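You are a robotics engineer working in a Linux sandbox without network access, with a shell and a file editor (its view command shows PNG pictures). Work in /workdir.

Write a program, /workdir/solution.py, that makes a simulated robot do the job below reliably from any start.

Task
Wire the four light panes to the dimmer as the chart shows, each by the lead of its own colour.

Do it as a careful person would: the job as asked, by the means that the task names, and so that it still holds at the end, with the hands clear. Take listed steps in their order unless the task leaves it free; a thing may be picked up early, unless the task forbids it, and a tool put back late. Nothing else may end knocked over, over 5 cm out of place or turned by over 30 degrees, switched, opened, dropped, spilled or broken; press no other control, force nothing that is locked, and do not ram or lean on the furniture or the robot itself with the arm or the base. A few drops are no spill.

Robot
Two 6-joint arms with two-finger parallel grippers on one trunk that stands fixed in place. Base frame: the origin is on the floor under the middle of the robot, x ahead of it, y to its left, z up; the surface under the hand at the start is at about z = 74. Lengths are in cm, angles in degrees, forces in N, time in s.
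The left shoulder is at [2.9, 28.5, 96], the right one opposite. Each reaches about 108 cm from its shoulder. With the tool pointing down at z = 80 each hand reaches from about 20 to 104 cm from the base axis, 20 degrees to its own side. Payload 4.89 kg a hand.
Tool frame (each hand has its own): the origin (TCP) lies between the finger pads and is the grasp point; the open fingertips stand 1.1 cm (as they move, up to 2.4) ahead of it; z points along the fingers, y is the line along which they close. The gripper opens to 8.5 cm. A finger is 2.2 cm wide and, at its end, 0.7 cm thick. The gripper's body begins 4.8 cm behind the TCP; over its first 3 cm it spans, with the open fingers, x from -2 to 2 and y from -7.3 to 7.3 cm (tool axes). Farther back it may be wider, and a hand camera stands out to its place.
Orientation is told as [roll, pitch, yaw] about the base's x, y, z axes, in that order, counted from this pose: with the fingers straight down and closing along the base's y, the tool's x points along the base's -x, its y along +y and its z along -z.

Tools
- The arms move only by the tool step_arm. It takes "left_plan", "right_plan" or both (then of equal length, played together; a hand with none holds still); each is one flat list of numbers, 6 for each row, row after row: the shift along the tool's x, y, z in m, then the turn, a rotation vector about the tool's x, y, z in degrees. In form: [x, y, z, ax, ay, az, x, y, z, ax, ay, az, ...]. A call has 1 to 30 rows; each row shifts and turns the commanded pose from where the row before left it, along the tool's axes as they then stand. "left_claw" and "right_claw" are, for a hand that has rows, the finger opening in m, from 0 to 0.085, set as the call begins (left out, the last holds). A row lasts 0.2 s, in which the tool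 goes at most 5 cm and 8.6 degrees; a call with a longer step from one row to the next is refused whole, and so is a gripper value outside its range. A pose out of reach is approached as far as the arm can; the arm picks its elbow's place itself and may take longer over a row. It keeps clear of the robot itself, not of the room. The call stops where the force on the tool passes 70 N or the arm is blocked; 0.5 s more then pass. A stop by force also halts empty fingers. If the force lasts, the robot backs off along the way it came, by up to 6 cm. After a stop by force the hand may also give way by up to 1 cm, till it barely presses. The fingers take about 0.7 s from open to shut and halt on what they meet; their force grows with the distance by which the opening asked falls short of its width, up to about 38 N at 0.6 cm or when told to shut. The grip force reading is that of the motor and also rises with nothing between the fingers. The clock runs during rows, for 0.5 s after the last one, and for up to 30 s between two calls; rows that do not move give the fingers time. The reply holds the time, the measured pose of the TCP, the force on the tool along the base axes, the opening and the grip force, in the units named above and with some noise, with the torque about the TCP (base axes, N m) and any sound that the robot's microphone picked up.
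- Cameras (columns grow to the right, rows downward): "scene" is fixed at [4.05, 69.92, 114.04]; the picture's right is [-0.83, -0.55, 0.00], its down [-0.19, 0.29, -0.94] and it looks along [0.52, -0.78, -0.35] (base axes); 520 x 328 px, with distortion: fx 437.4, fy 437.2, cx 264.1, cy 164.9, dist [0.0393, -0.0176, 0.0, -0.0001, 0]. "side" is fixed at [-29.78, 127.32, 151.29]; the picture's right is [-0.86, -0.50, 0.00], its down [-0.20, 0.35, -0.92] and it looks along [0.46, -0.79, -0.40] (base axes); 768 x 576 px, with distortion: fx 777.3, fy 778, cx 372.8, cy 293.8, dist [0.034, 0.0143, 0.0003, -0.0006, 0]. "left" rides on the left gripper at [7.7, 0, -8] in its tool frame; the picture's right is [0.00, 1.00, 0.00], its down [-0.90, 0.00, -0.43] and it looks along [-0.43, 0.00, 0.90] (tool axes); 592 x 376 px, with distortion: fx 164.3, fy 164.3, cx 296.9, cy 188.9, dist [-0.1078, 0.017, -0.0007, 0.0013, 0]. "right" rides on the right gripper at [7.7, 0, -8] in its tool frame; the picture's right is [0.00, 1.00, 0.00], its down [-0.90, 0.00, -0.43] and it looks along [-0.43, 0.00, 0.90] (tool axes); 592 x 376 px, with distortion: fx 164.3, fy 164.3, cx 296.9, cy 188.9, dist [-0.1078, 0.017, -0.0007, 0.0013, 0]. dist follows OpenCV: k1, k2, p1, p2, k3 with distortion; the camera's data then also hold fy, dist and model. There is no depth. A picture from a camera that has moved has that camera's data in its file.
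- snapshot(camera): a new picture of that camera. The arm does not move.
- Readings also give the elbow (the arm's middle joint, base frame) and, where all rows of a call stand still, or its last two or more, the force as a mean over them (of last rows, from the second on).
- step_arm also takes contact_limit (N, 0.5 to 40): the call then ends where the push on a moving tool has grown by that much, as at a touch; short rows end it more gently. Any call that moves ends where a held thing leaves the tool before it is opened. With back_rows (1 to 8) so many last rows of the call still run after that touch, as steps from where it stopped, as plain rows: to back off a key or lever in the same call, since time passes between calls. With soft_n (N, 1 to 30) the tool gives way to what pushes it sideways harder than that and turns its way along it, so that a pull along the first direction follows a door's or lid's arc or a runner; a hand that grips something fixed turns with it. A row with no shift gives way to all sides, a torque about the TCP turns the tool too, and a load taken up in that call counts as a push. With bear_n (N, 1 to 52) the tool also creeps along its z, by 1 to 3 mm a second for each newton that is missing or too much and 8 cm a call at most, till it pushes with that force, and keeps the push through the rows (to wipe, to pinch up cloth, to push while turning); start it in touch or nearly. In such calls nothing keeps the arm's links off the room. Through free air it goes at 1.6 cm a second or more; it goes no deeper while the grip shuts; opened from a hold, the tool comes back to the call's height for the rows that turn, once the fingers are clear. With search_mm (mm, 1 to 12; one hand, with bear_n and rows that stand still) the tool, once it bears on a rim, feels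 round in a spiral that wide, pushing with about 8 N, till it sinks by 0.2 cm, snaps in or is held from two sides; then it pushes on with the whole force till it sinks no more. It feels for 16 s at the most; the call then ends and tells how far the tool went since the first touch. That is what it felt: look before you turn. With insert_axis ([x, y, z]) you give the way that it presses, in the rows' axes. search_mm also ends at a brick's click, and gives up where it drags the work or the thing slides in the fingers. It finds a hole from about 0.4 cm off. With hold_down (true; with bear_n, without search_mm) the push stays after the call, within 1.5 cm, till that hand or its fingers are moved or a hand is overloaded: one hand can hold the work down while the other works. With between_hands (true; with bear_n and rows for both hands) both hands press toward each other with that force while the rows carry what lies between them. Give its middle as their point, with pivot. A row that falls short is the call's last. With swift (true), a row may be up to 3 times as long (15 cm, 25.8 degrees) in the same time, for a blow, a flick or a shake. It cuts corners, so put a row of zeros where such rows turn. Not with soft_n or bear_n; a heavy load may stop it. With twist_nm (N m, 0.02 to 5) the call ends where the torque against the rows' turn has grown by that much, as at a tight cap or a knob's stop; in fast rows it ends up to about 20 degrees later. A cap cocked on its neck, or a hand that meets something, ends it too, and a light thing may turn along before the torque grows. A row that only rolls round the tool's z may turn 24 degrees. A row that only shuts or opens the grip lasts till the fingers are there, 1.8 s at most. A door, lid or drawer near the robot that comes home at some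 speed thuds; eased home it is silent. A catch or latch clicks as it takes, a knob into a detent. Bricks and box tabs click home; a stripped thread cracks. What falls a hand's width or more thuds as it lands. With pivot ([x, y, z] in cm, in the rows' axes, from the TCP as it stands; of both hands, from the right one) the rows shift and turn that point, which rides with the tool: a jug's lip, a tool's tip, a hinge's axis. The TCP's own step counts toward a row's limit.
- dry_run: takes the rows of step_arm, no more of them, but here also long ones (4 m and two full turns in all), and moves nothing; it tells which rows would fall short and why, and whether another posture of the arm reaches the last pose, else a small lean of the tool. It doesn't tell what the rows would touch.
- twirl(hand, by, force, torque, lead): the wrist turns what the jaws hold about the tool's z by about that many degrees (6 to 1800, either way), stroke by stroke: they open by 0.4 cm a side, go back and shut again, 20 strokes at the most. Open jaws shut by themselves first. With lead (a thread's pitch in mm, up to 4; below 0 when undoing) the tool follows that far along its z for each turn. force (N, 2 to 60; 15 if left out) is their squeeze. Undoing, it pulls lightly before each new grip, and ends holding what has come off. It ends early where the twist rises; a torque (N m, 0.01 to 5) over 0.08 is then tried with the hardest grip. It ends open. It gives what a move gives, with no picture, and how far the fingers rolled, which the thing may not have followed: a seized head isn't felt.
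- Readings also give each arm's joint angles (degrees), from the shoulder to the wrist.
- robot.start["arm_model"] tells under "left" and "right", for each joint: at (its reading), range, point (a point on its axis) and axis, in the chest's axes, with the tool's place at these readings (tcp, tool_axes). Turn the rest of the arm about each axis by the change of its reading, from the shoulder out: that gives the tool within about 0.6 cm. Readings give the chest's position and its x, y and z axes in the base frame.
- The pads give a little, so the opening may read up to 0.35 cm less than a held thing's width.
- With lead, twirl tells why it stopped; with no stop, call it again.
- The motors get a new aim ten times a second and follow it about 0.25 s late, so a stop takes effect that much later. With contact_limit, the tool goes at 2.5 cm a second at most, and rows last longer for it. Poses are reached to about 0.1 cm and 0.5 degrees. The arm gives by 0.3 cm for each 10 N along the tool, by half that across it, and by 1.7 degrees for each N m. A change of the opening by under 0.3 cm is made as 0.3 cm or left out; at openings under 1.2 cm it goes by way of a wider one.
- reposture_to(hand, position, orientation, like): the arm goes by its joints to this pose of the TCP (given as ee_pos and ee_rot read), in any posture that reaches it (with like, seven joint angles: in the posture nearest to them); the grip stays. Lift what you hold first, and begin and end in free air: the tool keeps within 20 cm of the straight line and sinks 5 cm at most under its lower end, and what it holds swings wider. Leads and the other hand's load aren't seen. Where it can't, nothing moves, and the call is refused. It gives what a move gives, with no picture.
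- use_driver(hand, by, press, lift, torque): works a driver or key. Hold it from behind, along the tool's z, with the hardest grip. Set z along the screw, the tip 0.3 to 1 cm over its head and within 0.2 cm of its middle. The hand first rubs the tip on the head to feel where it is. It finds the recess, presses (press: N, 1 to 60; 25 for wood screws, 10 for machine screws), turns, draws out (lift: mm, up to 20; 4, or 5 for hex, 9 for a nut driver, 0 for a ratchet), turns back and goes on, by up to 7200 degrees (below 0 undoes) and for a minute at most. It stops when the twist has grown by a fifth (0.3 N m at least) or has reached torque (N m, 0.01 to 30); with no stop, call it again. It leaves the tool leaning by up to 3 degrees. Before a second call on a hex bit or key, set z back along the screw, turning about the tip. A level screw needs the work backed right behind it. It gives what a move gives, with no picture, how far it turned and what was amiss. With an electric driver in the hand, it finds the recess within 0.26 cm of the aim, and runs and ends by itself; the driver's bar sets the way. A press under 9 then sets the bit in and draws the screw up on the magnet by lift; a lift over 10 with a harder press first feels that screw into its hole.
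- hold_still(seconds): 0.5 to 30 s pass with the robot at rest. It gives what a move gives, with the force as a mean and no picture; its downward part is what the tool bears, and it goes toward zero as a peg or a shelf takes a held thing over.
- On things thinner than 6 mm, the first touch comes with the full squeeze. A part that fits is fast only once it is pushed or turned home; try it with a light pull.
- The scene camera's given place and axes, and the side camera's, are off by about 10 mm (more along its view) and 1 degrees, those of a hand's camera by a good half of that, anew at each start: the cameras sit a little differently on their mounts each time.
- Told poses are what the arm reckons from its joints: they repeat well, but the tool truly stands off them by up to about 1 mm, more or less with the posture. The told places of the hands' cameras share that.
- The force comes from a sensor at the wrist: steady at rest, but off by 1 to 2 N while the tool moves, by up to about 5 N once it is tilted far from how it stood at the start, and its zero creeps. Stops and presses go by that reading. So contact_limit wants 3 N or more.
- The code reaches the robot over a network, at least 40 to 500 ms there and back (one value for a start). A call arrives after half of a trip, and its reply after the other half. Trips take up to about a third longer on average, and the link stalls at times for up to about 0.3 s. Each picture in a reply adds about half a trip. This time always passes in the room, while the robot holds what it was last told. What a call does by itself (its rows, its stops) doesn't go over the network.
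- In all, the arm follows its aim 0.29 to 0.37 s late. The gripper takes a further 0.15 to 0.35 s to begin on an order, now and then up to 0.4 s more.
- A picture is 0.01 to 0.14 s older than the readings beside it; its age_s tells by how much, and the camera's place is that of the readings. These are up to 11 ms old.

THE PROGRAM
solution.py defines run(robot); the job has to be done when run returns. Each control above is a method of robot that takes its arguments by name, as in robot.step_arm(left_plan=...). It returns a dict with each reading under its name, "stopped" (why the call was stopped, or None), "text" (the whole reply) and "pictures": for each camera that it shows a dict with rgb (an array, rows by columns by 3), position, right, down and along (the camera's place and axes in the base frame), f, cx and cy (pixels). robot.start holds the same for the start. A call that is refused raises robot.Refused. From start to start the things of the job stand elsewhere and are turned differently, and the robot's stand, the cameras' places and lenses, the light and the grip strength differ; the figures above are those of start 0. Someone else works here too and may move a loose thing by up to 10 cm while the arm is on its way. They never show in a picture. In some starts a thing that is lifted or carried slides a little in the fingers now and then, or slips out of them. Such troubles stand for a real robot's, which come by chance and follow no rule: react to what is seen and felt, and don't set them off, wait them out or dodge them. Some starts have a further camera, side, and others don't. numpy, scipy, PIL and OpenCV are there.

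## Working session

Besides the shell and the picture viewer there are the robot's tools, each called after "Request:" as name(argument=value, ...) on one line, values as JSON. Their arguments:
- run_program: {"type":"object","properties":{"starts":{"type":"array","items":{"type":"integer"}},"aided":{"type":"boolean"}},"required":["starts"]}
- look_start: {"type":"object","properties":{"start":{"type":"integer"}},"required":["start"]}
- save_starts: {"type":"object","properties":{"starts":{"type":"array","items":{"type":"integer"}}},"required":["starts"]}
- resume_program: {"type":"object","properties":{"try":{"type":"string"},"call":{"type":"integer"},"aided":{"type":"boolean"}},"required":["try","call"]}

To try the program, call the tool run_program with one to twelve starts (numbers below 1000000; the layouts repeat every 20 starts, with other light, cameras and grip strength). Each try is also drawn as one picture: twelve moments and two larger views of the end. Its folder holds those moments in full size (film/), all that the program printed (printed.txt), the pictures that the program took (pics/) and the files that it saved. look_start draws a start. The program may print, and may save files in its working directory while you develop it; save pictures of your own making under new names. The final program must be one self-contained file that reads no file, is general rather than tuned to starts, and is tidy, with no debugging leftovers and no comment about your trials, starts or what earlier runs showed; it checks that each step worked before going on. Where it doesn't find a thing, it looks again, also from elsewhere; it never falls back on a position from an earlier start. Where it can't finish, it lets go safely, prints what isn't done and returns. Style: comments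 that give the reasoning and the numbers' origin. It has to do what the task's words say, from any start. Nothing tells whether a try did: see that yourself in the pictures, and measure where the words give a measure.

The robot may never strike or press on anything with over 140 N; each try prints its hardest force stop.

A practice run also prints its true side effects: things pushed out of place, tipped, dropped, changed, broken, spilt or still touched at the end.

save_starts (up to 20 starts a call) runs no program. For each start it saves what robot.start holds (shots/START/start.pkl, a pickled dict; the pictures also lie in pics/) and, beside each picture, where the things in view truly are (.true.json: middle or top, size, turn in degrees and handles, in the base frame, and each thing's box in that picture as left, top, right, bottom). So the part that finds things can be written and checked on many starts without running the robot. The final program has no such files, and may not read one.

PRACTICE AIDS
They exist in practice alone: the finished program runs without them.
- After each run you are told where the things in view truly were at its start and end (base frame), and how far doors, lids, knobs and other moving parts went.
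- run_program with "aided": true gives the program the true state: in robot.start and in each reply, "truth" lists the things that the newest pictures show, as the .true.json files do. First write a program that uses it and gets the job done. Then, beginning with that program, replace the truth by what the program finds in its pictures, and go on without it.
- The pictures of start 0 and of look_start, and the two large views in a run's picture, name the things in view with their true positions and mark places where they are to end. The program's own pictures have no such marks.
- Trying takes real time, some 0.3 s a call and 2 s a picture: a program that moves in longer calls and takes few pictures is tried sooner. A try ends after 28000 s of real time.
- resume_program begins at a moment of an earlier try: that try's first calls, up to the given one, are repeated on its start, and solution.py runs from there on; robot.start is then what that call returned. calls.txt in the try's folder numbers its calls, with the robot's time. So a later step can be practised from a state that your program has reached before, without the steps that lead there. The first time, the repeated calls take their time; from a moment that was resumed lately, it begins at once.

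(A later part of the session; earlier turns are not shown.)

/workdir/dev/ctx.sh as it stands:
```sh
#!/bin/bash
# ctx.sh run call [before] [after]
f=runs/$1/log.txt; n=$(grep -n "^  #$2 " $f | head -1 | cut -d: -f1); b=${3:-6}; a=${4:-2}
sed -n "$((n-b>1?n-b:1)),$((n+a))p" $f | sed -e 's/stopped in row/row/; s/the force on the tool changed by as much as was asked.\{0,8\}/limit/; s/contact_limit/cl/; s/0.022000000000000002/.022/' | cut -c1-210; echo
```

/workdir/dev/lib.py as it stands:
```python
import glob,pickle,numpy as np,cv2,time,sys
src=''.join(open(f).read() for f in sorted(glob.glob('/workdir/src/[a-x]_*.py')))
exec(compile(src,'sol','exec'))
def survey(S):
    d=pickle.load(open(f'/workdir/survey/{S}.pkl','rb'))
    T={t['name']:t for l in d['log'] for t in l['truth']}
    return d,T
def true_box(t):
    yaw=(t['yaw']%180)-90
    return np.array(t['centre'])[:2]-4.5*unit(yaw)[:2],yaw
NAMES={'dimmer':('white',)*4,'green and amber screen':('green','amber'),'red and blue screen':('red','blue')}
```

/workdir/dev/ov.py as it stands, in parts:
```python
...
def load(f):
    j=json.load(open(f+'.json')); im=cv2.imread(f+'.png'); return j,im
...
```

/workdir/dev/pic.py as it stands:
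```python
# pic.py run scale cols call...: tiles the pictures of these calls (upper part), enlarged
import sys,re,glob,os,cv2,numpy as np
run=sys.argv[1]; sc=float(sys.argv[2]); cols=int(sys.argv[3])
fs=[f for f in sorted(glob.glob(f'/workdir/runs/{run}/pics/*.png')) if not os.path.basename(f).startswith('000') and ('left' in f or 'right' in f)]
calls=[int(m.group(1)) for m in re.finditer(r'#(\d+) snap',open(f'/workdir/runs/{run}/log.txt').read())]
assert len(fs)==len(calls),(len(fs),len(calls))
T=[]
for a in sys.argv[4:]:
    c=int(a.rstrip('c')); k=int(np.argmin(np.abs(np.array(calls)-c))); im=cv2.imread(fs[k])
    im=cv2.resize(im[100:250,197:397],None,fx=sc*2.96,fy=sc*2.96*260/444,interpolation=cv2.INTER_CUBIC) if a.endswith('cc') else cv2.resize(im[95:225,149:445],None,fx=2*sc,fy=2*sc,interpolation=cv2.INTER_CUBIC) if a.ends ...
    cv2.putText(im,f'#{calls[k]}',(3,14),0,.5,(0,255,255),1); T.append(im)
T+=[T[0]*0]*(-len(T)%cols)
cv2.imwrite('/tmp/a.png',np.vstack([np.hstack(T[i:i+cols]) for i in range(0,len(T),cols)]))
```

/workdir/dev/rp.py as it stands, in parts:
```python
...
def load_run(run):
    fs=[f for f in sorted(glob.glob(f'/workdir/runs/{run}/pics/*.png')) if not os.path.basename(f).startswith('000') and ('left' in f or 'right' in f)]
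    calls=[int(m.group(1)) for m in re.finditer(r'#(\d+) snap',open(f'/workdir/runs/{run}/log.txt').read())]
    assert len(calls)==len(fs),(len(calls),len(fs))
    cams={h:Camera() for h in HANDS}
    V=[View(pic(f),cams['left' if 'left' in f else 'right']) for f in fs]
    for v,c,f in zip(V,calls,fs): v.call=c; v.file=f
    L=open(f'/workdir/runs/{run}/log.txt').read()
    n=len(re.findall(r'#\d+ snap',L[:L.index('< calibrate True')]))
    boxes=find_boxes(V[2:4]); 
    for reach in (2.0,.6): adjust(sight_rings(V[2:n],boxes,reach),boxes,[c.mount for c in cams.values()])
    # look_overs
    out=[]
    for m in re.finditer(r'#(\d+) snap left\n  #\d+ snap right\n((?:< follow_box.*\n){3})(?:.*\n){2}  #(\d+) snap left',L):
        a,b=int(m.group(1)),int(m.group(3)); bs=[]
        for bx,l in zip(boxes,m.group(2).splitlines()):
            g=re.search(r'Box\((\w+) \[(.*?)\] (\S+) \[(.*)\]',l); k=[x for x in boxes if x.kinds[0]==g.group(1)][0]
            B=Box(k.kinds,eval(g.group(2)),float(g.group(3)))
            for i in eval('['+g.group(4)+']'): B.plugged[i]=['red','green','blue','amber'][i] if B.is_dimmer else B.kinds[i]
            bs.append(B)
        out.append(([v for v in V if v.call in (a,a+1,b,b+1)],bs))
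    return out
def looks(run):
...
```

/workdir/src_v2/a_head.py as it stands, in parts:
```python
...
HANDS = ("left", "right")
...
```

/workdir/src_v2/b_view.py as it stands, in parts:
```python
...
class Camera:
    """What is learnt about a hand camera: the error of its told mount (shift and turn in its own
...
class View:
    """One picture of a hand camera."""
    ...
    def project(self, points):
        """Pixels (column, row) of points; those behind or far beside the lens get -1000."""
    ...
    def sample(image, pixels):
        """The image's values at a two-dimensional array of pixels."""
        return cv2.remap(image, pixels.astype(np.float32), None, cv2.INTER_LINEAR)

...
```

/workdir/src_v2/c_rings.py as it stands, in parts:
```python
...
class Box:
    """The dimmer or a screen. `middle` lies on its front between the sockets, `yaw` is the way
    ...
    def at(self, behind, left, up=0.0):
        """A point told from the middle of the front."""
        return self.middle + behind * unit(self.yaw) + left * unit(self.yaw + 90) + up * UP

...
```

View /workdir/runs/017_start10/film.png

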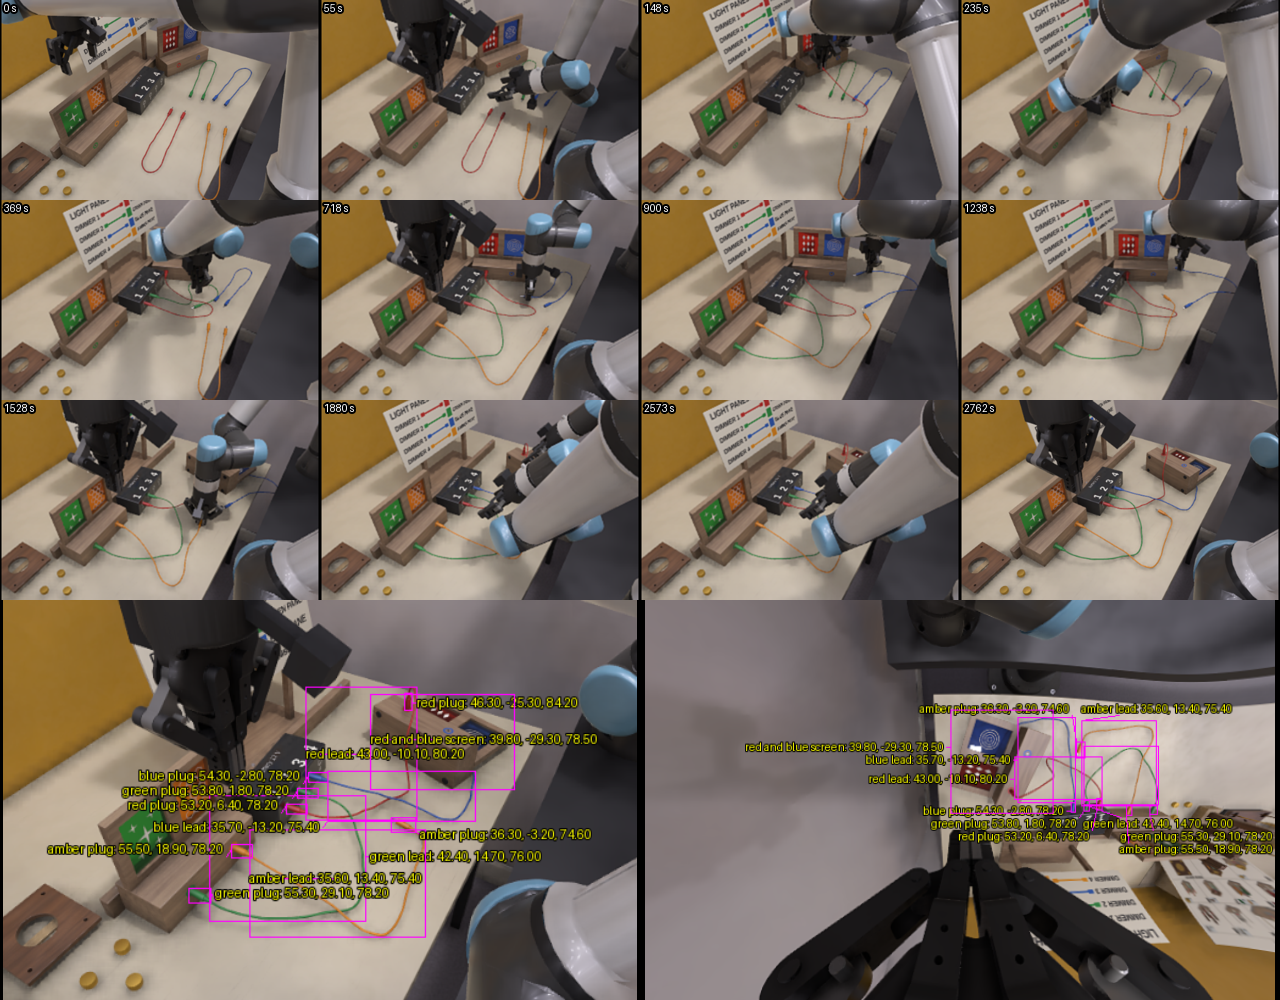

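```bash
cd /workdir && cat > dev/boxes.py <<'E'
# boxes.py run: estimated and true box places at each look
import sys,pickle,numpy as np
for run in sys.argv[1:]:
  last=None
  for vs,bs,tr in pickle.load(open(f'/workdir/runs/{run}/looks.pkl','rb')):
    T={n:c for n,c in tr}; s=''
    for k,m,y,pl in bs:
        n={'white':'dimmer','red':'red and blue screen','green':'green and amber screen'}[k[0]]
        c=m[:2]+4.5*np.array([np.cos(np.radians(y)),np.sin(np.radians(y))]); t=T.get(n)
        s+=f' | {k[0][0]}{"".join(map(str,sorted(pl)))} {c[0]:.1f},{c[1]:.1f} {y:.0f}'+(f' true {t[0]:.1f},{t[1]:.1f}' if t else '')+(' BAD' if t and np.linalg.norm(c-t[:2])>.6 else '')
    if s!=last: print(vs[3][1],s)
    last=s
E
python dev/boxes.py 017_start10 | head -14; python dev/boxes.py 017_start6; python dev/boxes.py 017_start11 | head -20; python dev/pic.py 017_start10 1.2 2 123 124 166 167 186 187
```

```text
42  | w 59.3,-0.4 5 true 59.4,-0.4 | r 56.4,-26.3 -26 true 56.4,-26.3 | g 61.0,24.0 -0 true 61.0,24.0
84  | w 59.3,-0.4 5 true 59.4,-0.4 | r0 56.5,-26.3 -26 true 56.4,-26.3 | g 60.9,24.0 0 true 61.0,24.0
127  | w0 59.3,-0.4 5 true 59.4,-0.4 | r0 56.4,-26.3 -26 true 56.4,-26.3 | g 60.9,24.0 -0 true 61.0,24.0
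170  | w01 59.4,-0.4 5 true 59.4,-0.4 | r0 54.2,-16.8 -44 true 53.9,-19.6 BAD | g 61.0,24.0 0 true 61.0,24.0
191  | w01 59.4,-0.4 5 true 59.4,-0.4 | r0 53.7,-14.8 -28 true 53.9,-19.6 BAD | g 60.9,24.0 -0 true 61.0,24.0
235  | w01 59.4,-0.4 5 true 59.4,-0.4 | r0 53.7,-14.9 -28 true 53.9,-19.6 BAD | g0 61.0,24.0 -0 true 61.0,24.0
272  | w01 59.4,-0.4 5 true 59.4,-0.4 | r0 53.7,-14.8 -28 true 53.9,-19.6 BAD | g0 60.9,24.0 -0 true 61.0,24.0
316  | w01 59.4,-0.4 5 true 59.4,-0.4 | r0 53.7,-14.9 -28 true 53.9,-19.6 BAD | g01 60.9,24.1 -0 true 61.1,24.0
352  | w01 59.4,-0.4 5 true 59.4,-0.4 | r0 53.8,-14.9 -28 true 53.9,-19.6 BAD | g01 60.9,24.1 -0 true 61.1,24.0
382  | w01 59.4,-0.4 5 true 59.4,-0.4 | r0 53.7,-14.8 -28 true 53.9,-19.6 BAD | g01 60.9,24.1 -0 true 61.1,24.0
401  | w01 59.4,-0.4 5 true 59.4,-0.4 | r0 54.1,-16.3 -40 true 53.9,-19.6 BAD | g01 60.9,24.1 -0 true 61.1,24.0
411  | w01 59.4,-0.4 5 true 59.4,-0.4 | r0 53.3,-16.2 -40 true 53.3,-19.1 BAD | g01 60.9,24.1 -0 true 61.1,24.0
486  | w01 59.4,-0.4 5 true 59.4,-0.4 | r0 53.3,-16.3 -40 true 53.3,-19.1 BAD | g01 60.9,24.1 -0 true 61.1,24.0
499  | w01 59.4,-0.4 5 true 59.4,-0.4 | r0 53.3,-16.2 -40 true 53.3,-19.1 BAD | g01 60.9,24.1 -0 true 61.1,24.0
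42  | w 62.3,0.3 -5 true 62.2,0.2 | r 61.5,-23.8 -8 true 61.6,-23.9 | g 63.4,24.5 -14 true 63.4,24.4
93  | w 62.3,0.3 -5 true 62.2,0.2 | r 61.6,-23.8 -8 true 61.6,-23.9 | g 63.6,24.4 -14 true 63.6,24.4
112  | w 62.3,0.3 -5 true 62.2,0.2 | r 61.5,-23.8 -8 true 61.6,-23.9 | g 63.7,24.5 -14 true 63.6,24.4
156  | w 62.3,0.3 -5 true 62.2,0.2 | r0 61.5,-23.8 -8 true 61.6,-23.9 | g 63.6,24.4 -14 true 63.6,24.4
234  | w0 62.3,0.3 -5 true 62.3,0.2 | r0 61.5,-23.8 -8 true 61.6,-23.9 | g 63.6,24.4 -14 true 63.6,24.4
278  | w0 62.3,0.3 -5 true 62.3,0.2 | r0 61.5,-23.8 -8 true 61.6,-23.9 | g0 63.6,24.4 -14 true 63.6,24.4
320  | w01 62.3,0.3 -5 true 62.3,0.2 | r0 61.5,-23.8 -8 true 61.6,-23.9 | g0 63.7,24.4 -14 true 63.6,24.4
340  | w01 62.3,0.3 -5 true 62.3,0.2 | r0 61.5,-23.8 -8 true 61.6,-23.9 | g0 63.6,24.4 -14 true 63.6,24.4
386  | w01 62.3,0.3 -5 true 62.3,0.2 | r01 61.6,-23.9 -8 true 61.6,-23.9 | g0 63.6,24.4 -14 true 63.6,24.4
431  | w012 62.4,0.3 -5 true 62.3,0.2 | r1 61.6,-23.9 -8 true 61.6,-23.9 | g0 63.7,24.5 -14 true 63.6,24.4
475  | w012 62.4,0.3 -5 true 62.3,0.2 | r1 61.6,-23.9 -8 true 61.6,-23.9 | g01 63.6,24.4 -14 true 63.6,24.4
495  | w012 62.3,0.3 -5 true 62.3,0.2 | r1 61.6,-23.9 -8 true 61.6,-23.9 | g01 63.6,24.4 -14 true 63.6,24.4
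515  | w012 62.4,0.3 -5 true 62.3,0.2 | r1 61.6,-23.9 -8 true 61.5,-23.8 | g01 63.6,24.4 -14 true 63.6,24.4
535  | w012 62.4,0.3 -5 true 62.3,0.2 | r1 61.6,-23.9 -8 true 61.4,-23.7 | g01 63.6,24.4 -14 true 63.6,24.4
555  | w012 62.3,0.3 -5 true 62.3,0.2 | r1 61.6,-23.9 -8 true 61.3,-23.6 | g01 63.6,24.4 -14 true 63.6,24.4
575  | w012 62.4,0.3 -5 true 62.3,0.2 | r1 61.6,-23.9 -8 true 61.3,-23.6 | g01 63.6,24.4 -14 true 63.6,24.4
596  | w012 62.4,0.3 -5 true 62.3,0.2 | r1 55.1,-18.9 14 true 57.5,-21.9 BAD | g01 63.6,24.4 -14 true 63.6,24.4
647  | w012 62.4,0.3 -5 true 62.3,0.2 | r01 58.0,-22.0 0 true 57.5,-21.9 | g01 63.6,24.4 -14 true 63.6,24.4
656  | w012 62.4,0.3 -5 true 62.3,0.2 | r1 56.2,-20.7 8 true 57.5,-21.9 BAD | g01 63.6,24.4 -14 true 63.6,24.4
678  | w012 62.3,0.3 -5 true 62.3,0.2 | r01 57.4,-22.1 -10 true 57.3,-21.3 BAD | g01 63.6,24.4 -14 true 63.6,24.4
696  | w012 62.4,0.3 -5 true 62.3,0.2 | r01 57.4,-22.1 -10 true 57.3,-21.3 BAD | g01 63.6,24.4 -14 true 63.6,24.4
714  | w012 62.3,0.3 -5 true 62.3,0.2 | r1 57.4,-22.1 -10 true 57.3,-21.3 BAD | g01 63.6,24.4 -14 true 63.6,24.4
757  | w0123 62.3,0.3 -5 true 62.3,0.2 | r01 57.4,-22.1 -10 true 57.3,-21.3 BAD | g01 63.6,24.4 -14 true 63.6,24.4
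42  | w 59.7,-5.2 1 true 59.7,-5.1 | r 55.6,-30.8 -21 true 55.6,-30.8 | g 59.4,18.3 -3 true 59.4,18.4
85  | w 59.7,-5.2 1 true 59.7,-5.1 | r0 55.5,-30.8 -22 true 55.6,-30.8 | g 59.4,18.3 -4 true 59.4,18.4
146  | w0 59.7,-5.2 1 true 59.7,-5.1 | r0 55.5,-30.8 -22 true 55.6,-30.8 | g 59.3,18.3 -3 true 59.4,18.4
164  | w0 59.7,-5.2 1 true 59.7,-5.1 | r0 55.5,-30.9 -22 true 55.6,-30.8 | g 59.4,18.3 -4 true 59.4,18.4
183  | w0 59.7,-5.2 1 true 59.7,-5.1 | r0 55.5,-30.8 -22 true 55.6,-30.8 | g 59.4,18.3 -3 true 59.4,18.4
246  | w0 59.7,-5.2 1 true 59.7,-5.1 | r0 55.5,-30.8 -22 true 55.6,-30.8 | g1 59.4,18.3 -3 true 59.5,18.4
296  | w03 60.0,-5.3 3 true 60.0,-5.2 | r0 55.5,-30.8 -22 true 55.6,-30.8 | g1 59.5,18.3 -3 true 59.5,18.4
314  | w03 60.0,-5.2 3 true 60.0,-5.2 | r0 55.5,-30.8 -22 true 55.6,-30.8 | g1 59.4,18.3 -3 true 59.5,18.4
356  | w013 60.0,-5.3 3 true 60.0,-5.2 | r0 55.6,-30.8 -22 true 55.6,-30.8 | g1 59.5,18.3 -3 true 59.5,18.4
375  | w013 60.0,-5.3 3 true 60.0,-5.2 | r0 55.5,-30.8 -22 true 55.6,-30.8 | g1 59.5,18.3 -3 true 59.5,18.4
422  | w013 60.0,-5.3 3 true 60.0,-5.2 | r0 55.5,-30.8 -22 true 55.6,-30.8 | g01 59.5,18.3 -3 true 59.5,18.4
488  | w013 60.0,-5.3 3 true 60.0,-5.2 | r01 55.5,-30.8 -22 true 55.7,-30.8 | g01 59.5,18.3 -3 true 59.5,18.4
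508  | w013 60.0,-5.3 3 true 60.0,-5.2 | r01 55.5,-30.8 -22 true 55.0,-30.6 | g01 59.5,18.3 -3 true 59.5,18.4
```

View /tmp/a.png

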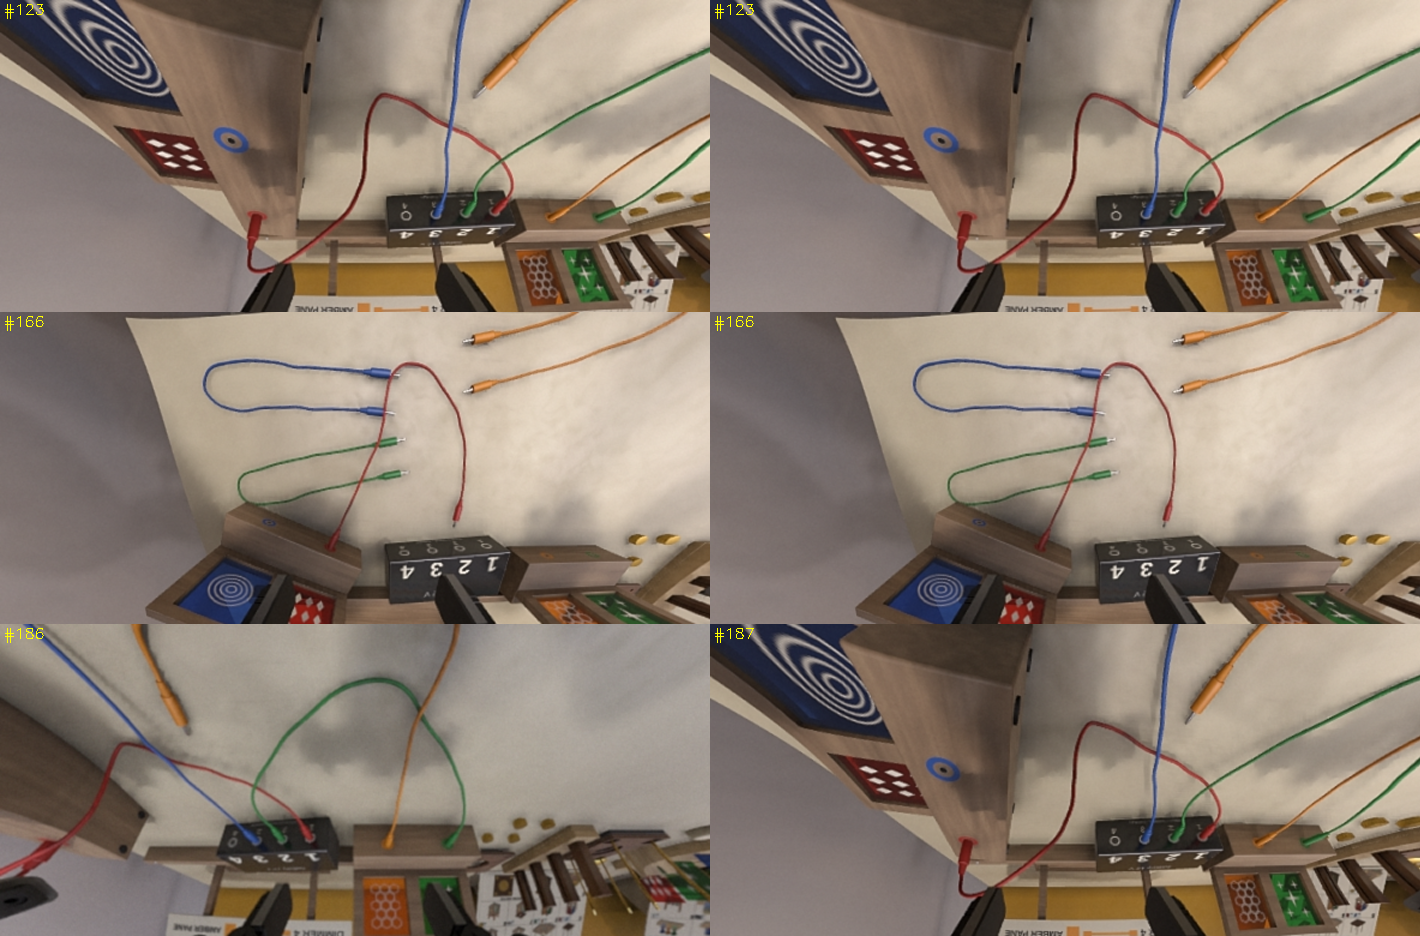

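```bash
cd /workdir && sed -i "s/sorted(glob.glob(f'\/workdir\/runs\/{run}\/pics\/\*.png'))/sorted(glob.glob(f'\/workdir\/runs\/{run}\/pics\/*.png'),key=lambda f:int(os.path.basename(f).split('_')[0]))/" dev/pic.py dev/rp.py; dev/ctx.sh 017_start10 150 32 28 | cut -c1-170; python dev/pic.py 017_start10 1.2 2 127 130 143 146 166 170
```

```text
< grasp_for Grasp(left green [43.78,-10.12] h100 s0.95 to=('white', 1) [43.83,-10.37,76.47] [0,0,100] o2.2) Plug(green [43.78,-10.12,74.55] h100 s0.95)
< choose Grasp(left green [43.78,-10.12] h100 s0.95 to=('white', 1) [43.83,-10.37,76.47] [0,0,100] o2.2) 
> take (Grasp(left green [43.78,-10.12] h100 s0.95 to=('white', 1) [43.83,-10.37,76.47] [0,0,100] o2.2))
  #128 t272/320 R 11r [35.82,-37.96,117.97] [0.1,-0.2,0.0] F[-0.4,0.4,0.2] g0.0 {'right_claw': 0.0} 
  #129 t276/322 L 15r [43.90,-10.35,84.82] [0.1,-0.3,100.7] F[0.3,0.5,0.6] g2.24 {'left_claw': 0.022} 
  #130 snap left
< aim Grasp(left green [43.68,-9.89] h102 s0.97 to=('white', 1) [43.73,-10.13,76.47] [0,0,102] o2.2) 
  #131 t280/326 L 3r [43.72,-10.12,80.47] [-0.1,0.1,101.7] F[0.3,0.1,0.4] g2.24 {'cl': 6} 
  #132 snap left
< aim Grasp(left green [43.68,-9.89] h102 s0.95 to=('white', 1) [43.73,-10.13,76.47] [0,0,102] o2.2) 
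  #133 t283/329 L 2r [43.69,-10.10,77.26] [0.0,0.1,102.2] F[0.5,0.0,0.3] g2.24 {'cl': 6} 
  #134 t284/330 L 4r [43.81,-10.17,76.51] [0.0,0.1,102.2] F[0.6,0.0,0.5] g2.24 {'cl': 4} 
  #135 t286/332 L 1r [43.80,-10.17,76.51] [0.0,0.1,102.2] F[0.5,-0.1,0.5] g1.09 {'left_claw': 0.0} 
> plug_in (Box(white [54.85,-0.79,78.28] 5.0 [0]) 1)
  #136 t292/345 L 8r [43.87,-7.74,85.98] [0.2,-5.8,83.8] F[0.9,-2.1,-1.6] g1.09 {'cl': 4.5} 
  #137 t294/350 L 3r [43.88,-5.21,87.05] [-0.1,-11.2,65.9] F[0.5,-2.4,-2.1] g1.09 {'cl': 4.5} 
  #138 t296/358 L 4r [44.02,-2.71,88.03] [0.0,-16.8,47.3] F[0.8,-2.2,-2.0] g1.09 {'cl': 4.5} 
  #139 t298/364 L 3r [43.94,-0.28,89.20] [-0.1,-22.6,29.4] F[1.4,-2.8,-2.5] g1.09 {'cl': 4.5} 
  #140 t300/372 L 4r [44.10,2.26,90.11] [-0.1,-28.3,11.4] F[1.4,-3.1,-2.7] g1.09 {'cl': 4.5} 
  #141 t302/376 L 3r [44.15,3.17,90.52] [0.4,-29.8,4.9] F[1.7,0.3,-0.1] g1.09 {'cl': 4.5} 
  #142 snap left
< follow_box True Box(white [54.90,-0.82,78.26] 4.9 [0])
> hold_box (Box(white [54.90,-0.82,78.26] 4.9 [0]) 1)
  #143 t307/385 R 15r [59.96,-6.35,85.84] [11.8,0.3,4.6] F[-0.6,-0.3,0.8] g0.0 {'right_claw': 0.0} 
  #144 t309/387 R 1r [59.89,-6.26,83.80] [12.1,-0.1,4.6] F[-0.1,-0.3,1.2] g0.0 {'cl': 6} 
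  #145 t311/389 R 8r [59.89,-6.15,83.01] [12.0,-0.1,5.1] F[-0.3,0.0,1.9] g0.0 {'cl': 4} STOP row 7 (right hand): limit
  #146 t313/392 R 5r [59.88,-6.17,82.96] [12.3,-0.3,5.2] F[-10.6,-3.7,43.9] g0.0 {'bear_n': 45.0, 'hold_down': True, 'insert_axis': [-0.0, -0.208, 0.978]} 
< hold_box -12.00 
  #147 t318/401 L 5r [49.50,3.54,86.59] [-0.1,-30.0,5.2] F[1.6,0.8,0.4] g1.09 {'cl': 4.5}  rF[-11,-4,46]
  #148 snap left
> find_hole (Box(white [54.89,-0.79,78.25] 4.9 [0]) 1 -12.00)
  #149 t320/405 L 2r [49.92,2.81,86.09] [-4.1,-20.0,4.8] F[1.2,0.5,0.5] g1.09 {'cl': 4.5}  rF[-11,-4,46]
  #150 t321/409 L 2r [50.54,2.22,85.59] [-7.8,-10.0,5.1] F[1.0,0.3,0.6] g1.09 {'cl': 4.5}  rF[-11,-3,46]
  #151 t323/413 L 2r [50.86,1.61,84.93] [-12.3,0.1,5.0] F[0.7,0.1,0.2] g1.09 {'cl': 4.5}  rF[-11,-3,46]
  #152 t326/420 L 3r [50.93,1.62,80.10] [-11.6,-0.3,5.0] F[0.7,0.0,0.6] g1.09 {'cl': 4.5}  rF[-11,-3,46]
  #153 t327/422 L 1r [51.21,1.60,80.16] [-12.3,0.0,5.0] F[0.4,-0.4,0.5] g1.09 {'cl': 12}  rF[-11,-4,46]
  #154 t330/429 L 13r [52.56,1.69,80.12] [-12.2,0.3,5.0] F[-6.5,0.5,1.1] g1.09 {'cl': 11}  rF[-10,-3,46]
> push_home (Box(white [54.89,-0.79,78.25] 4.9 [0]) 1)
  #155 t332/432 L 3r [52.64,1.67,80.12] [-12.0,0.4,4.9] F[-9.3,-0.3,1.9] g1.09   rF[-10,-3,45]
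  #156 t334/435 L 3r [52.70,1.70,80.17] [-12.0,0.9,4.7] F[-11.3,-1.6,2.0] g1.09   rF[-10,-3,45]
  #157 t335/437 L 3r [52.80,1.68,80.17] [-11.9,1.1,4.7] F[-14.3,-0.3,2.7] g1.09   rF[-9,-3,45]
  #158 t337/440 L 3r [53.16,1.73,80.17] [-12.0,0.8,4.7] F[-8.6,-1.4,1.3] g1.09   heard: snap rF[-9,-3,46]
  #159 t339/442 L 1r [53.15,1.72,80.18] [-12.1,0.7,4.6] F[0.4,-0.3,0.6] g2.24 {'left_claw': 0.022}  rF[-10,-3,46]
  #160 t341/443 L 3r [53.38,2.25,82.69] [-11.9,0.1,4.6] F[0.5,-0.3,0.0] g2.24   rF[-10,-3,46]
  #161 t342/445 R 3r [59.87,-6.19,85.46] [12.3,-0.2,5.2] F[-0.7,0.2,0.6] g0.0  
  #162 t345/446 L 1r [50.39,2.04,84.91] [-11.9,0.2,4.6] F[0.8,-0.4,0.5] g2.24  
> look_over ((47 14 24))
  #163 t349/448 L 11r [38.86,13.16,91.10] [-0.3,-40.0,0.3] F[1.7,0.4,0.1] g8.48 {'left_claw': 0.085} 
  #164 t352/450 R 10r [38.98,-14.75,91.13] [0.0,-39.9,0.0] F[0.9,1.4,-0.5] g8.51 {'right_claw': 0.085} 
  #165 snap left
  #166 snap right
< follow_box True Box(white [54.92,-0.79,78.27] 5.0 [0, 1])
< follow_box True Box(red [50.97,-13.66,78.27] -44.0 [0])
< follow_box True Box(green [56.49,24.00,78.27] 0.2 [])
  #167 t357/455 L 8r [47.04,13.18,98.00] [0.2,0.2,0.0] F[0.7,0.1,0.0] g8.48 {'left_claw': 0.085} 
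  #168 t359/456 R 7r [47.00,-14.77,97.98] [-0.1,0.0,0.1] F[-0.4,0.4,0.2] g8.51 {'right_claw': 0.085} 
  #169 snap left
  #170 snap right
< pairings ((Plug(amber [25.66,1.16,74.55] h-76 s0.96) white 3) (Plug(amber [31.31,1.87,74.55] h-72 s0.94) green 1))
< pairings ((Plug(green [38.89,-5.22,74.55] h57 s0.96) green 0))
< pairings ((Plug(blue [34.41,-12.53,74.55] h82 s0.97) red 1) (Plug(blue [30.23,-12.32,74.55] h86 s0.97) white 2))
```

View /tmp/a.png

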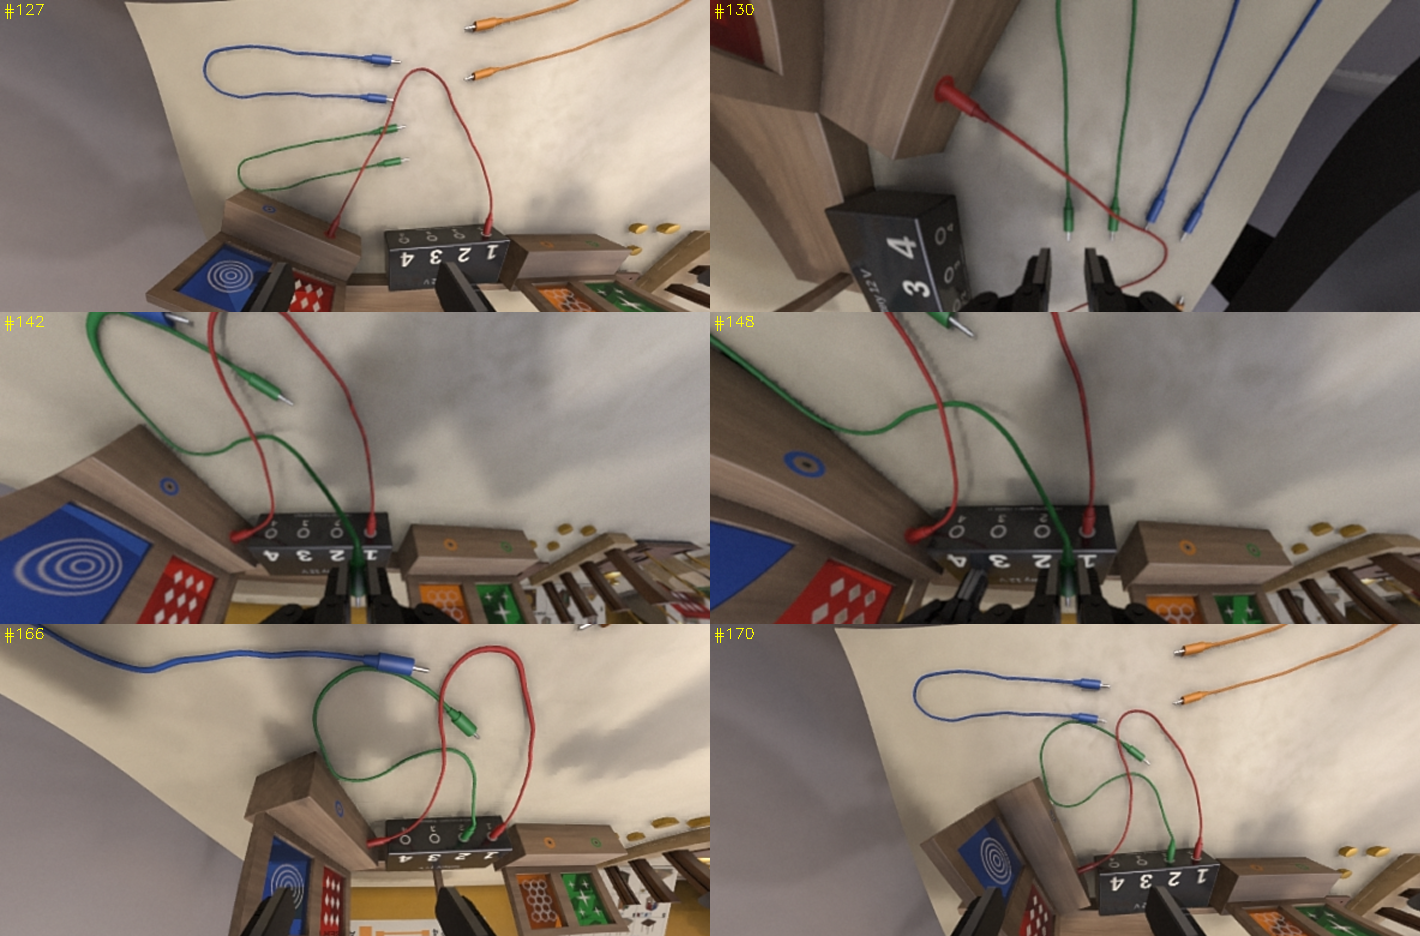

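```bash
cd /workdir/dev && cat > t14.py <<'E'
from lib import *
C=pickle.load(open('/workdir/dev/cal.pkl','rb'))
d,T=survey(10); print(d.keys(),[ (l.keys()) for l in d['log'][:1]],len(d['log'])); print(T['red and blue screen'])
for S in range(20):
    d,T=survey(S); print(S,[T[n]['centre'][2] for n in NAMES])
E
python t14.py; ls /workdir/runs/007_start10 /workdir/runs/007_start10/pics
```

```text
dict_keys(['log', 'start']) [dict_keys(['tag', 'hand', 'pic', 'truth', 'read'])] 15
{'name': 'red and blue screen', 'centre': [56.4, -26.3, 84.0], 'size': [21.6, 9.0, 19.8], 'yaw': -116.0, 'tilt': 1, 'foot_top_z': [74.0, 93.9]}
0 [77.3, 83.9, 83.9]
1 [77.3, 83.9, 83.9]
2 [77.3, 83.9, 83.9]
3 [77.3, 83.9, 83.9]
4 [77.3, 83.9, 83.9]
5 [77.3, 84.0, 83.9]
6 [77.3, 83.9, 83.9]
7 [77.3, 84.0, 83.9]
8 [77.3, 84.0, 83.9]
9 [77.3, 83.9, 83.9]
10 [77.3, 83.9, 84.0]
11 [77.3, 83.9, 83.9]
12 [77.3, 83.9, 83.9]
13 [77.3, 83.9, 83.9]
14 [77.3, 83.9, 84.0]
15 [77.3, 83.9, 83.9]
16 [77.3, 83.9, 83.9]
17 [77.3, 83.9, 83.9]
18 [77.3, 83.9, 83.9]
19 [77.4, 84.0, 83.9]ls: cannot access '/workdir/runs/007_start10': No such file or directory
ls: cannot access '/workdir/runs/007_start10/pics': No such file or directory
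```

```bash
cd /workdir && dev/ctx.sh 017_start6 431 52 4 | cut -c1-150 | grep -v "snap\|pairings"; python dev/pic.py 017_start6 1.2 2 382 386 427 431 475 574
```

```text
  #390 t844/1117 R 3r [37.03,1.50,80.48] [-0.1,0.2,105.4] F[-0.5,-0.9,0.2] g2.16 {'cl': 6} 
< aim Grasp(right blue [36.95,1.76] h106 s0.97 to=('white', 2) [37.02,1.52,76.47] [0,0,106] o2.2) 
  #392 t846/1119 R 2r [37.00,1.48,77.29] [0.0,0.2,106.4] F[-0.4,-0.3,-0.2] g2.16 {'cl': 6} 
  #393 t848/1120 R 5r [37.07,1.61,76.45] [0.0,-0.2,106.4] F[-0.6,-0.5,0.0] g2.16 {'cl': 4} STOP row 5 (right hand): limit
  #394 t850/1121 R 2r [37.08,1.63,76.57] [0.0,-0.3,106.4] F[-0.5,-0.3,-0.1] g2.16  
  #395 t851/1122 R 1r [37.08,1.63,76.57] [0.0,-0.3,106.4] F[-0.8,0.0,0.3] g1.07 {'right_claw': 0.0} 
> plug_in (Box(white [57.85,0.68,78.26] -5.2 [0, 1]) 2)
  #396 t856/1130 R 9r [39.29,0.53,86.30] [0.0,-6.9,81.8] F[-0.8,-0.4,-0.4] g1.07 {'cl': 4.5} 
  #397 t858/1133 R 5r [41.56,-0.49,87.42] [-0.2,-13.2,56.6] F[-0.8,-0.2,0.1] g1.07 {'cl': 4.5} 
  #398 t860/1136 R 5r [43.74,-1.55,88.62] [0.3,-20.2,32.0] F[-1.1,0.2,-0.2] g1.07 {'cl': 4.5} 
  #399 t862/1138 R 5r [45.97,-2.64,89.84] [0.1,-26.9,6.9] F[-2.5,0.7,-0.3] g1.07 {'cl': 4.5} 
  #400 t864/1140 R 3r [47.14,-3.17,90.44] [-0.2,-29.9,-4.9] F[-2.2,0.8,-0.9] g1.07 {'cl': 4.5} 
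< follow_box True Box(white [57.80,0.69,78.27] -5.3 [0, 1])
> hold_box (Box(white [57.80,0.69,78.27] -5.3 [0, 1]) 2)
  #402 t872/1152 L 15r [59.53,7.87,85.36] [-39.9,-15.0,38.1] F[-1.5,0.4,-0.1] g0.0 {'left_claw': 0.0} 
  #403 t874/1153 L 1r [59.55,7.89,83.13] [-40.2,-15.4,38.2] F[-1.1,0.4,0.2] g0.0 {'cl': 6} 
  #404 t876/1154 L 7r [59.56,7.86,82.94] [-40.2,-15.4,38.2] F[-0.3,-0.1,0.7] g0.0 {'cl': 4} STOP row 4 (left hand): limit
  #405 t877/1156 L 5r [59.49,7.90,82.83] [-42.1,-15.7,38.6] F[-6.7,2.0,43.4] g0.0 {'bear_n': 45.0, 'hold_down': True, 'insert_axis': [0.262, 0.621, 0.
< hold_box 12.00 
  #406 t882/1163 R 5r [52.40,-3.57,86.61] [-0.2,-30.0,-4.9] F[-2.0,0.8,0.1] g1.07 {'cl': 4.5}  lF[-7,4,46]
> find_hole (Box(white [57.82,0.72,78.28] -5.2 [0, 1]) 2 12.00)
  #408 t883/1166 R 2r [52.87,-2.95,86.08] [4.0,-20.1,-5.4] F[-1.4,0.0,0.0] g1.07 {'cl': 4.5}  lF[-7,4,46]
  #409 t886/1170 R 2r [53.35,-2.30,85.37] [8.1,-9.7,-5.2] F[-1.2,-0.5,0.1] g1.07 {'cl': 4.5}  lF[-7,4,46]
  #410 t887/1172 R 2r [53.88,-1.61,85.09] [11.9,-0.3,-5.2] F[-0.9,-0.7,-0.4] g1.07 {'cl': 4.5}  lF[-7,4,46]
  #411 t890/1178 R 3r [53.77,-1.61,80.14] [11.8,0.1,-5.2] F[-0.6,-0.7,-0.2] g1.07 {'cl': 4.5}  lF[-7,4,46]
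  #412 t892/1180 R 1r [54.17,-1.68,80.22] [12.3,0.2,-5.2] F[-0.7,-0.5,0.2] g1.07 {'cl': 12}  lF[-7,4,46]
  #413 t895/1185 R 13r [55.42,-1.83,80.18] [11.8,0.1,-5.2] F[-6.8,-1.0,3.1] g1.07 {'cl': 11}  lF[-6,4,46]
> push_home (Box(white [57.82,0.72,78.28] -5.2 [0, 1]) 2)
  #414 t896/1187 R 3r [55.66,-1.86,80.15] [11.8,0.0,-5.2] F[-4.8,-0.3,2.0] g1.07   lF[-7,4,46]
  #415 t898/1188 R 3r [55.72,-1.85,80.16] [11.7,0.1,-5.3] F[-6.9,-2.3,2.7] g1.07   lF[-6,4,46]
  #416 t899/1190 R 3r [55.79,-1.86,80.18] [11.9,0.0,-5.1] F[-8.8,0.0,2.5] g1.07   lF[-6,4,46]
  #417 t901/1192 R 3r [55.84,-1.88,80.18] [11.7,0.3,-5.1] F[-12.4,-1.4,1.7] g1.07   lF[-6,4,46]
  #418 t902/1193 R 3r [55.92,-1.89,80.20] [11.8,0.4,-5.0] F[-15.4,0.2,2.0] g1.07   lF[-3,2,45]
  #420 t906/1196 R 1r [56.26,-1.90,80.18] [11.8,0.1,-5.1] F[-0.8,-0.3,-0.2] g2.16 {'right_claw': 0.022}  lF[-4,2,46]
  #421 t907/1197 R 3r [56.45,-2.50,82.66] [11.9,-0.4,-5.1] F[-1.2,-0.5,-0.2] g2.16   lF[-4,2,46]
  #422 t909/1198 L 3r [59.73,7.79,85.25] [-40.2,-15.4,38.2] F[-0.8,0.4,-0.4] g0.0  
  #423 t910/1199 R 1r [53.55,-2.20,84.97] [11.9,-0.3,-5.1] F[-0.2,0.1,0.0] g2.16  
> look_over ((47 14 24))
  #424 t914/1201 R 11r [41.71,-13.20,91.04] [0.1,-40.0,-0.3] F[-2.1,1.8,-0.5] g8.53 {'right_claw': 0.085} 
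  #425 t918/1202 L 15r [41.77,14.69,91.06] [0.2,-39.9,0.1] F[0.3,0.3,-0.6] g8.53 {'left_claw': 0.085} 
< follow_box True Box(white [57.88,0.68,78.27] -5.2 [0, 1, 2])
< follow_box True Box(red [57.12,-23.29,78.27] -7.7 [0, 1])
< follow_box True Box(green [59.31,25.57,78.27] -14.4 [0])
  #428 t922/1208 R 8r [47.04,-13.32,97.99] [0.1,0.2,-0.1] F[-0.7,-0.8,-0.2] g8.53 {'right_claw': 0.085} 
  #429 t925/1209 L 8r [47.07,14.69,98.03] [-0.1,0.0,0.0] F[-0.4,0.5,-0.8] g8.53 {'left_claw': 0.085} 
< grasp_for Grasp(right amber [39.79,12.58] h-69 s0.97 to=('green', 1) [39.70,12.81,76.47] [0,0,-69] o2.2) Plug(amber [39.79,12.58,74.55] h-69 s0.97)
< choose Grasp(right amber [39.79,12.58] h-69 s0.97 to=('green', 1) [39.70,12.81,76.47] [0,0,-69] o2.2) 
> take (Grasp(right amber [39.79,12.58] h-69 s0.97 to=('green', 1) [39.70,12.81,76.47] [0,0,-69] o2.2))
```

View /tmp/a.png

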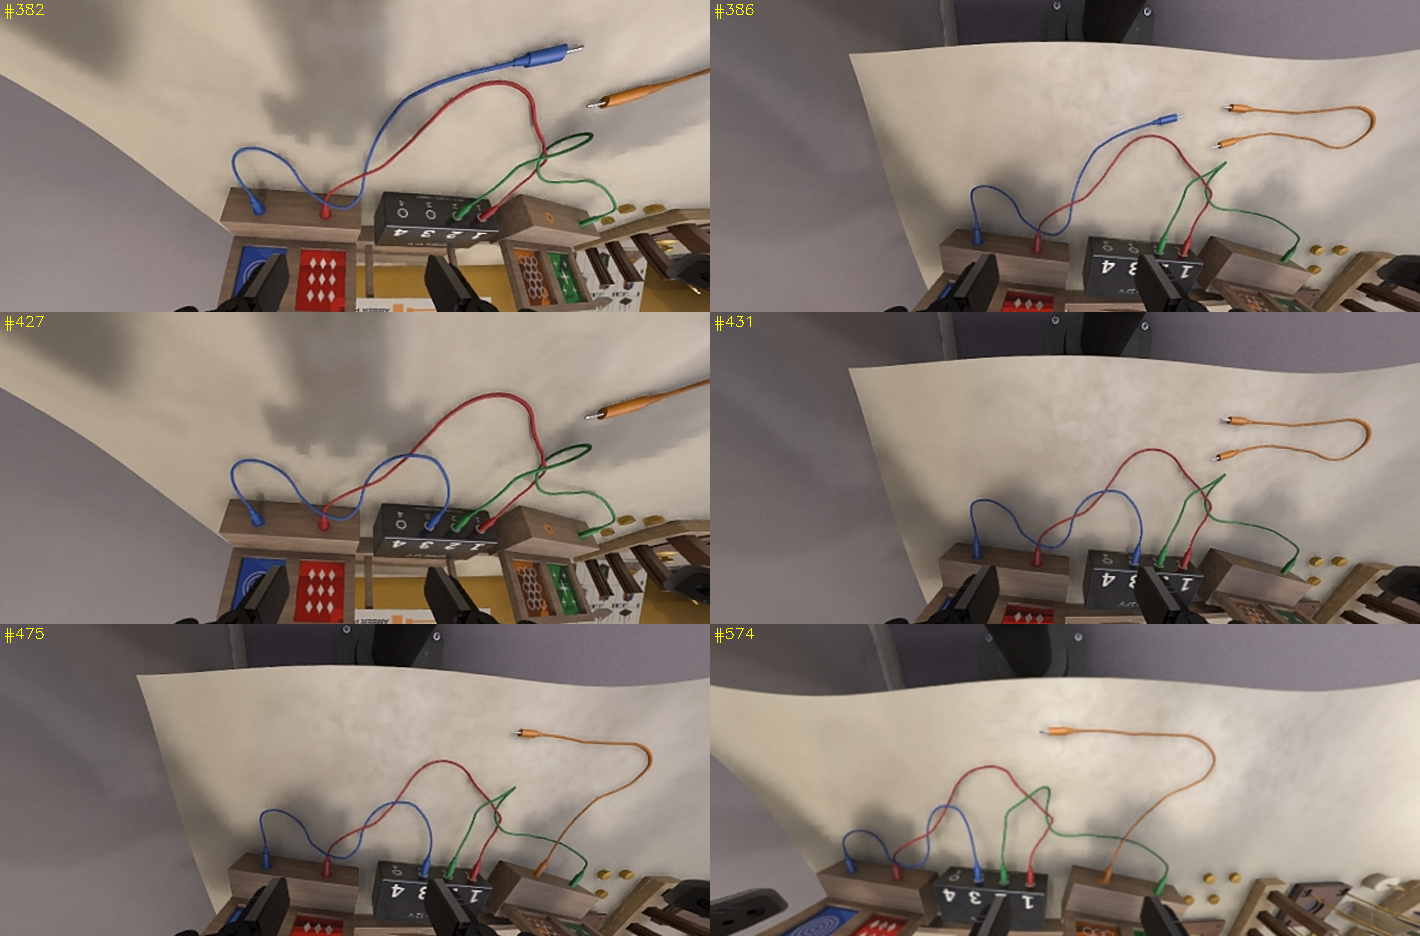

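```bash
cd /workdir/dev && cat > t14.py <<'E'
from lib import *
C=pickle.load(open('/workdir/dev/cal.pkl','rb'))
d,T=survey(10); print([(l['tag'],l['hand']) for l in d['log']])
rows=[]
for S in map(int,sys.argv[1:]):
    d,T=survey(S); M,bs=C[S]; boxes=[Box(*b) for b in bs]
    cams={h:Camera() for h in HANDS}; V=[]
    for l in d['log']:
        v=View(l['pic'],cams[l['hand']]); V.append(v)
    for h in HANDS: cams[h].mount[:]=M[h] if isinstance(M,dict) else M[HANDS.index(h)]
    xs=np.arange(34,66,.12); ys=np.arange(-44,44,.12); X,Y=np.meshgrid(xs,ys,indexing='ij'); P=np.stack([X,Y,0*X+74.15],-1)
    a,b=[next(v for v,l in zip(V,d['log']) if l['hand']==h) for h in HANDS]
    im=np.where((Y>0)[...,None],a.sample(a.rgb,a.project(P)),b.sample(b.rgb,b.project(P)))[...,::-1].clip(0,255).astype(np.uint8).copy()
    px=lambda p:(int((p[1]+44)/.12),int((p[0]-34)/.12))
    for B in boxes: cv2.polylines(im,[np.array([px(B.at(i,j*B.width/2)) for i,j in((0,-1),(9,-1),(9,1),(0,1))])],True,(255,255,0),1)
    cv2.putText(im,str(S),(3,14),0,.6,(0,255,255),2); rows.append(im)
rows+=[rows[0]*0]*(len(rows)%2)
cv2.imwrite('/tmp/a.png',np.vstack([np.hstack(rows[i:i+2]) for i in range(0,len(rows),2)]))
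E
python t14.py 5 7 8 10 14 19 15 16
```

```text
[('top', 'left'), ('top', 'right'), ('dev', 'left'), ('dev', 'right'), ('chart', 'left'), ('cal', 'left'), ('cal', 'left'), ('cal', 'left'), ('cal', 'left'), ('cal', 'left'), ('cal', 'right'), ('cal', 'right'), ('cal', 'right'), ('cal', 'right'), ('cal', 'right')]
```

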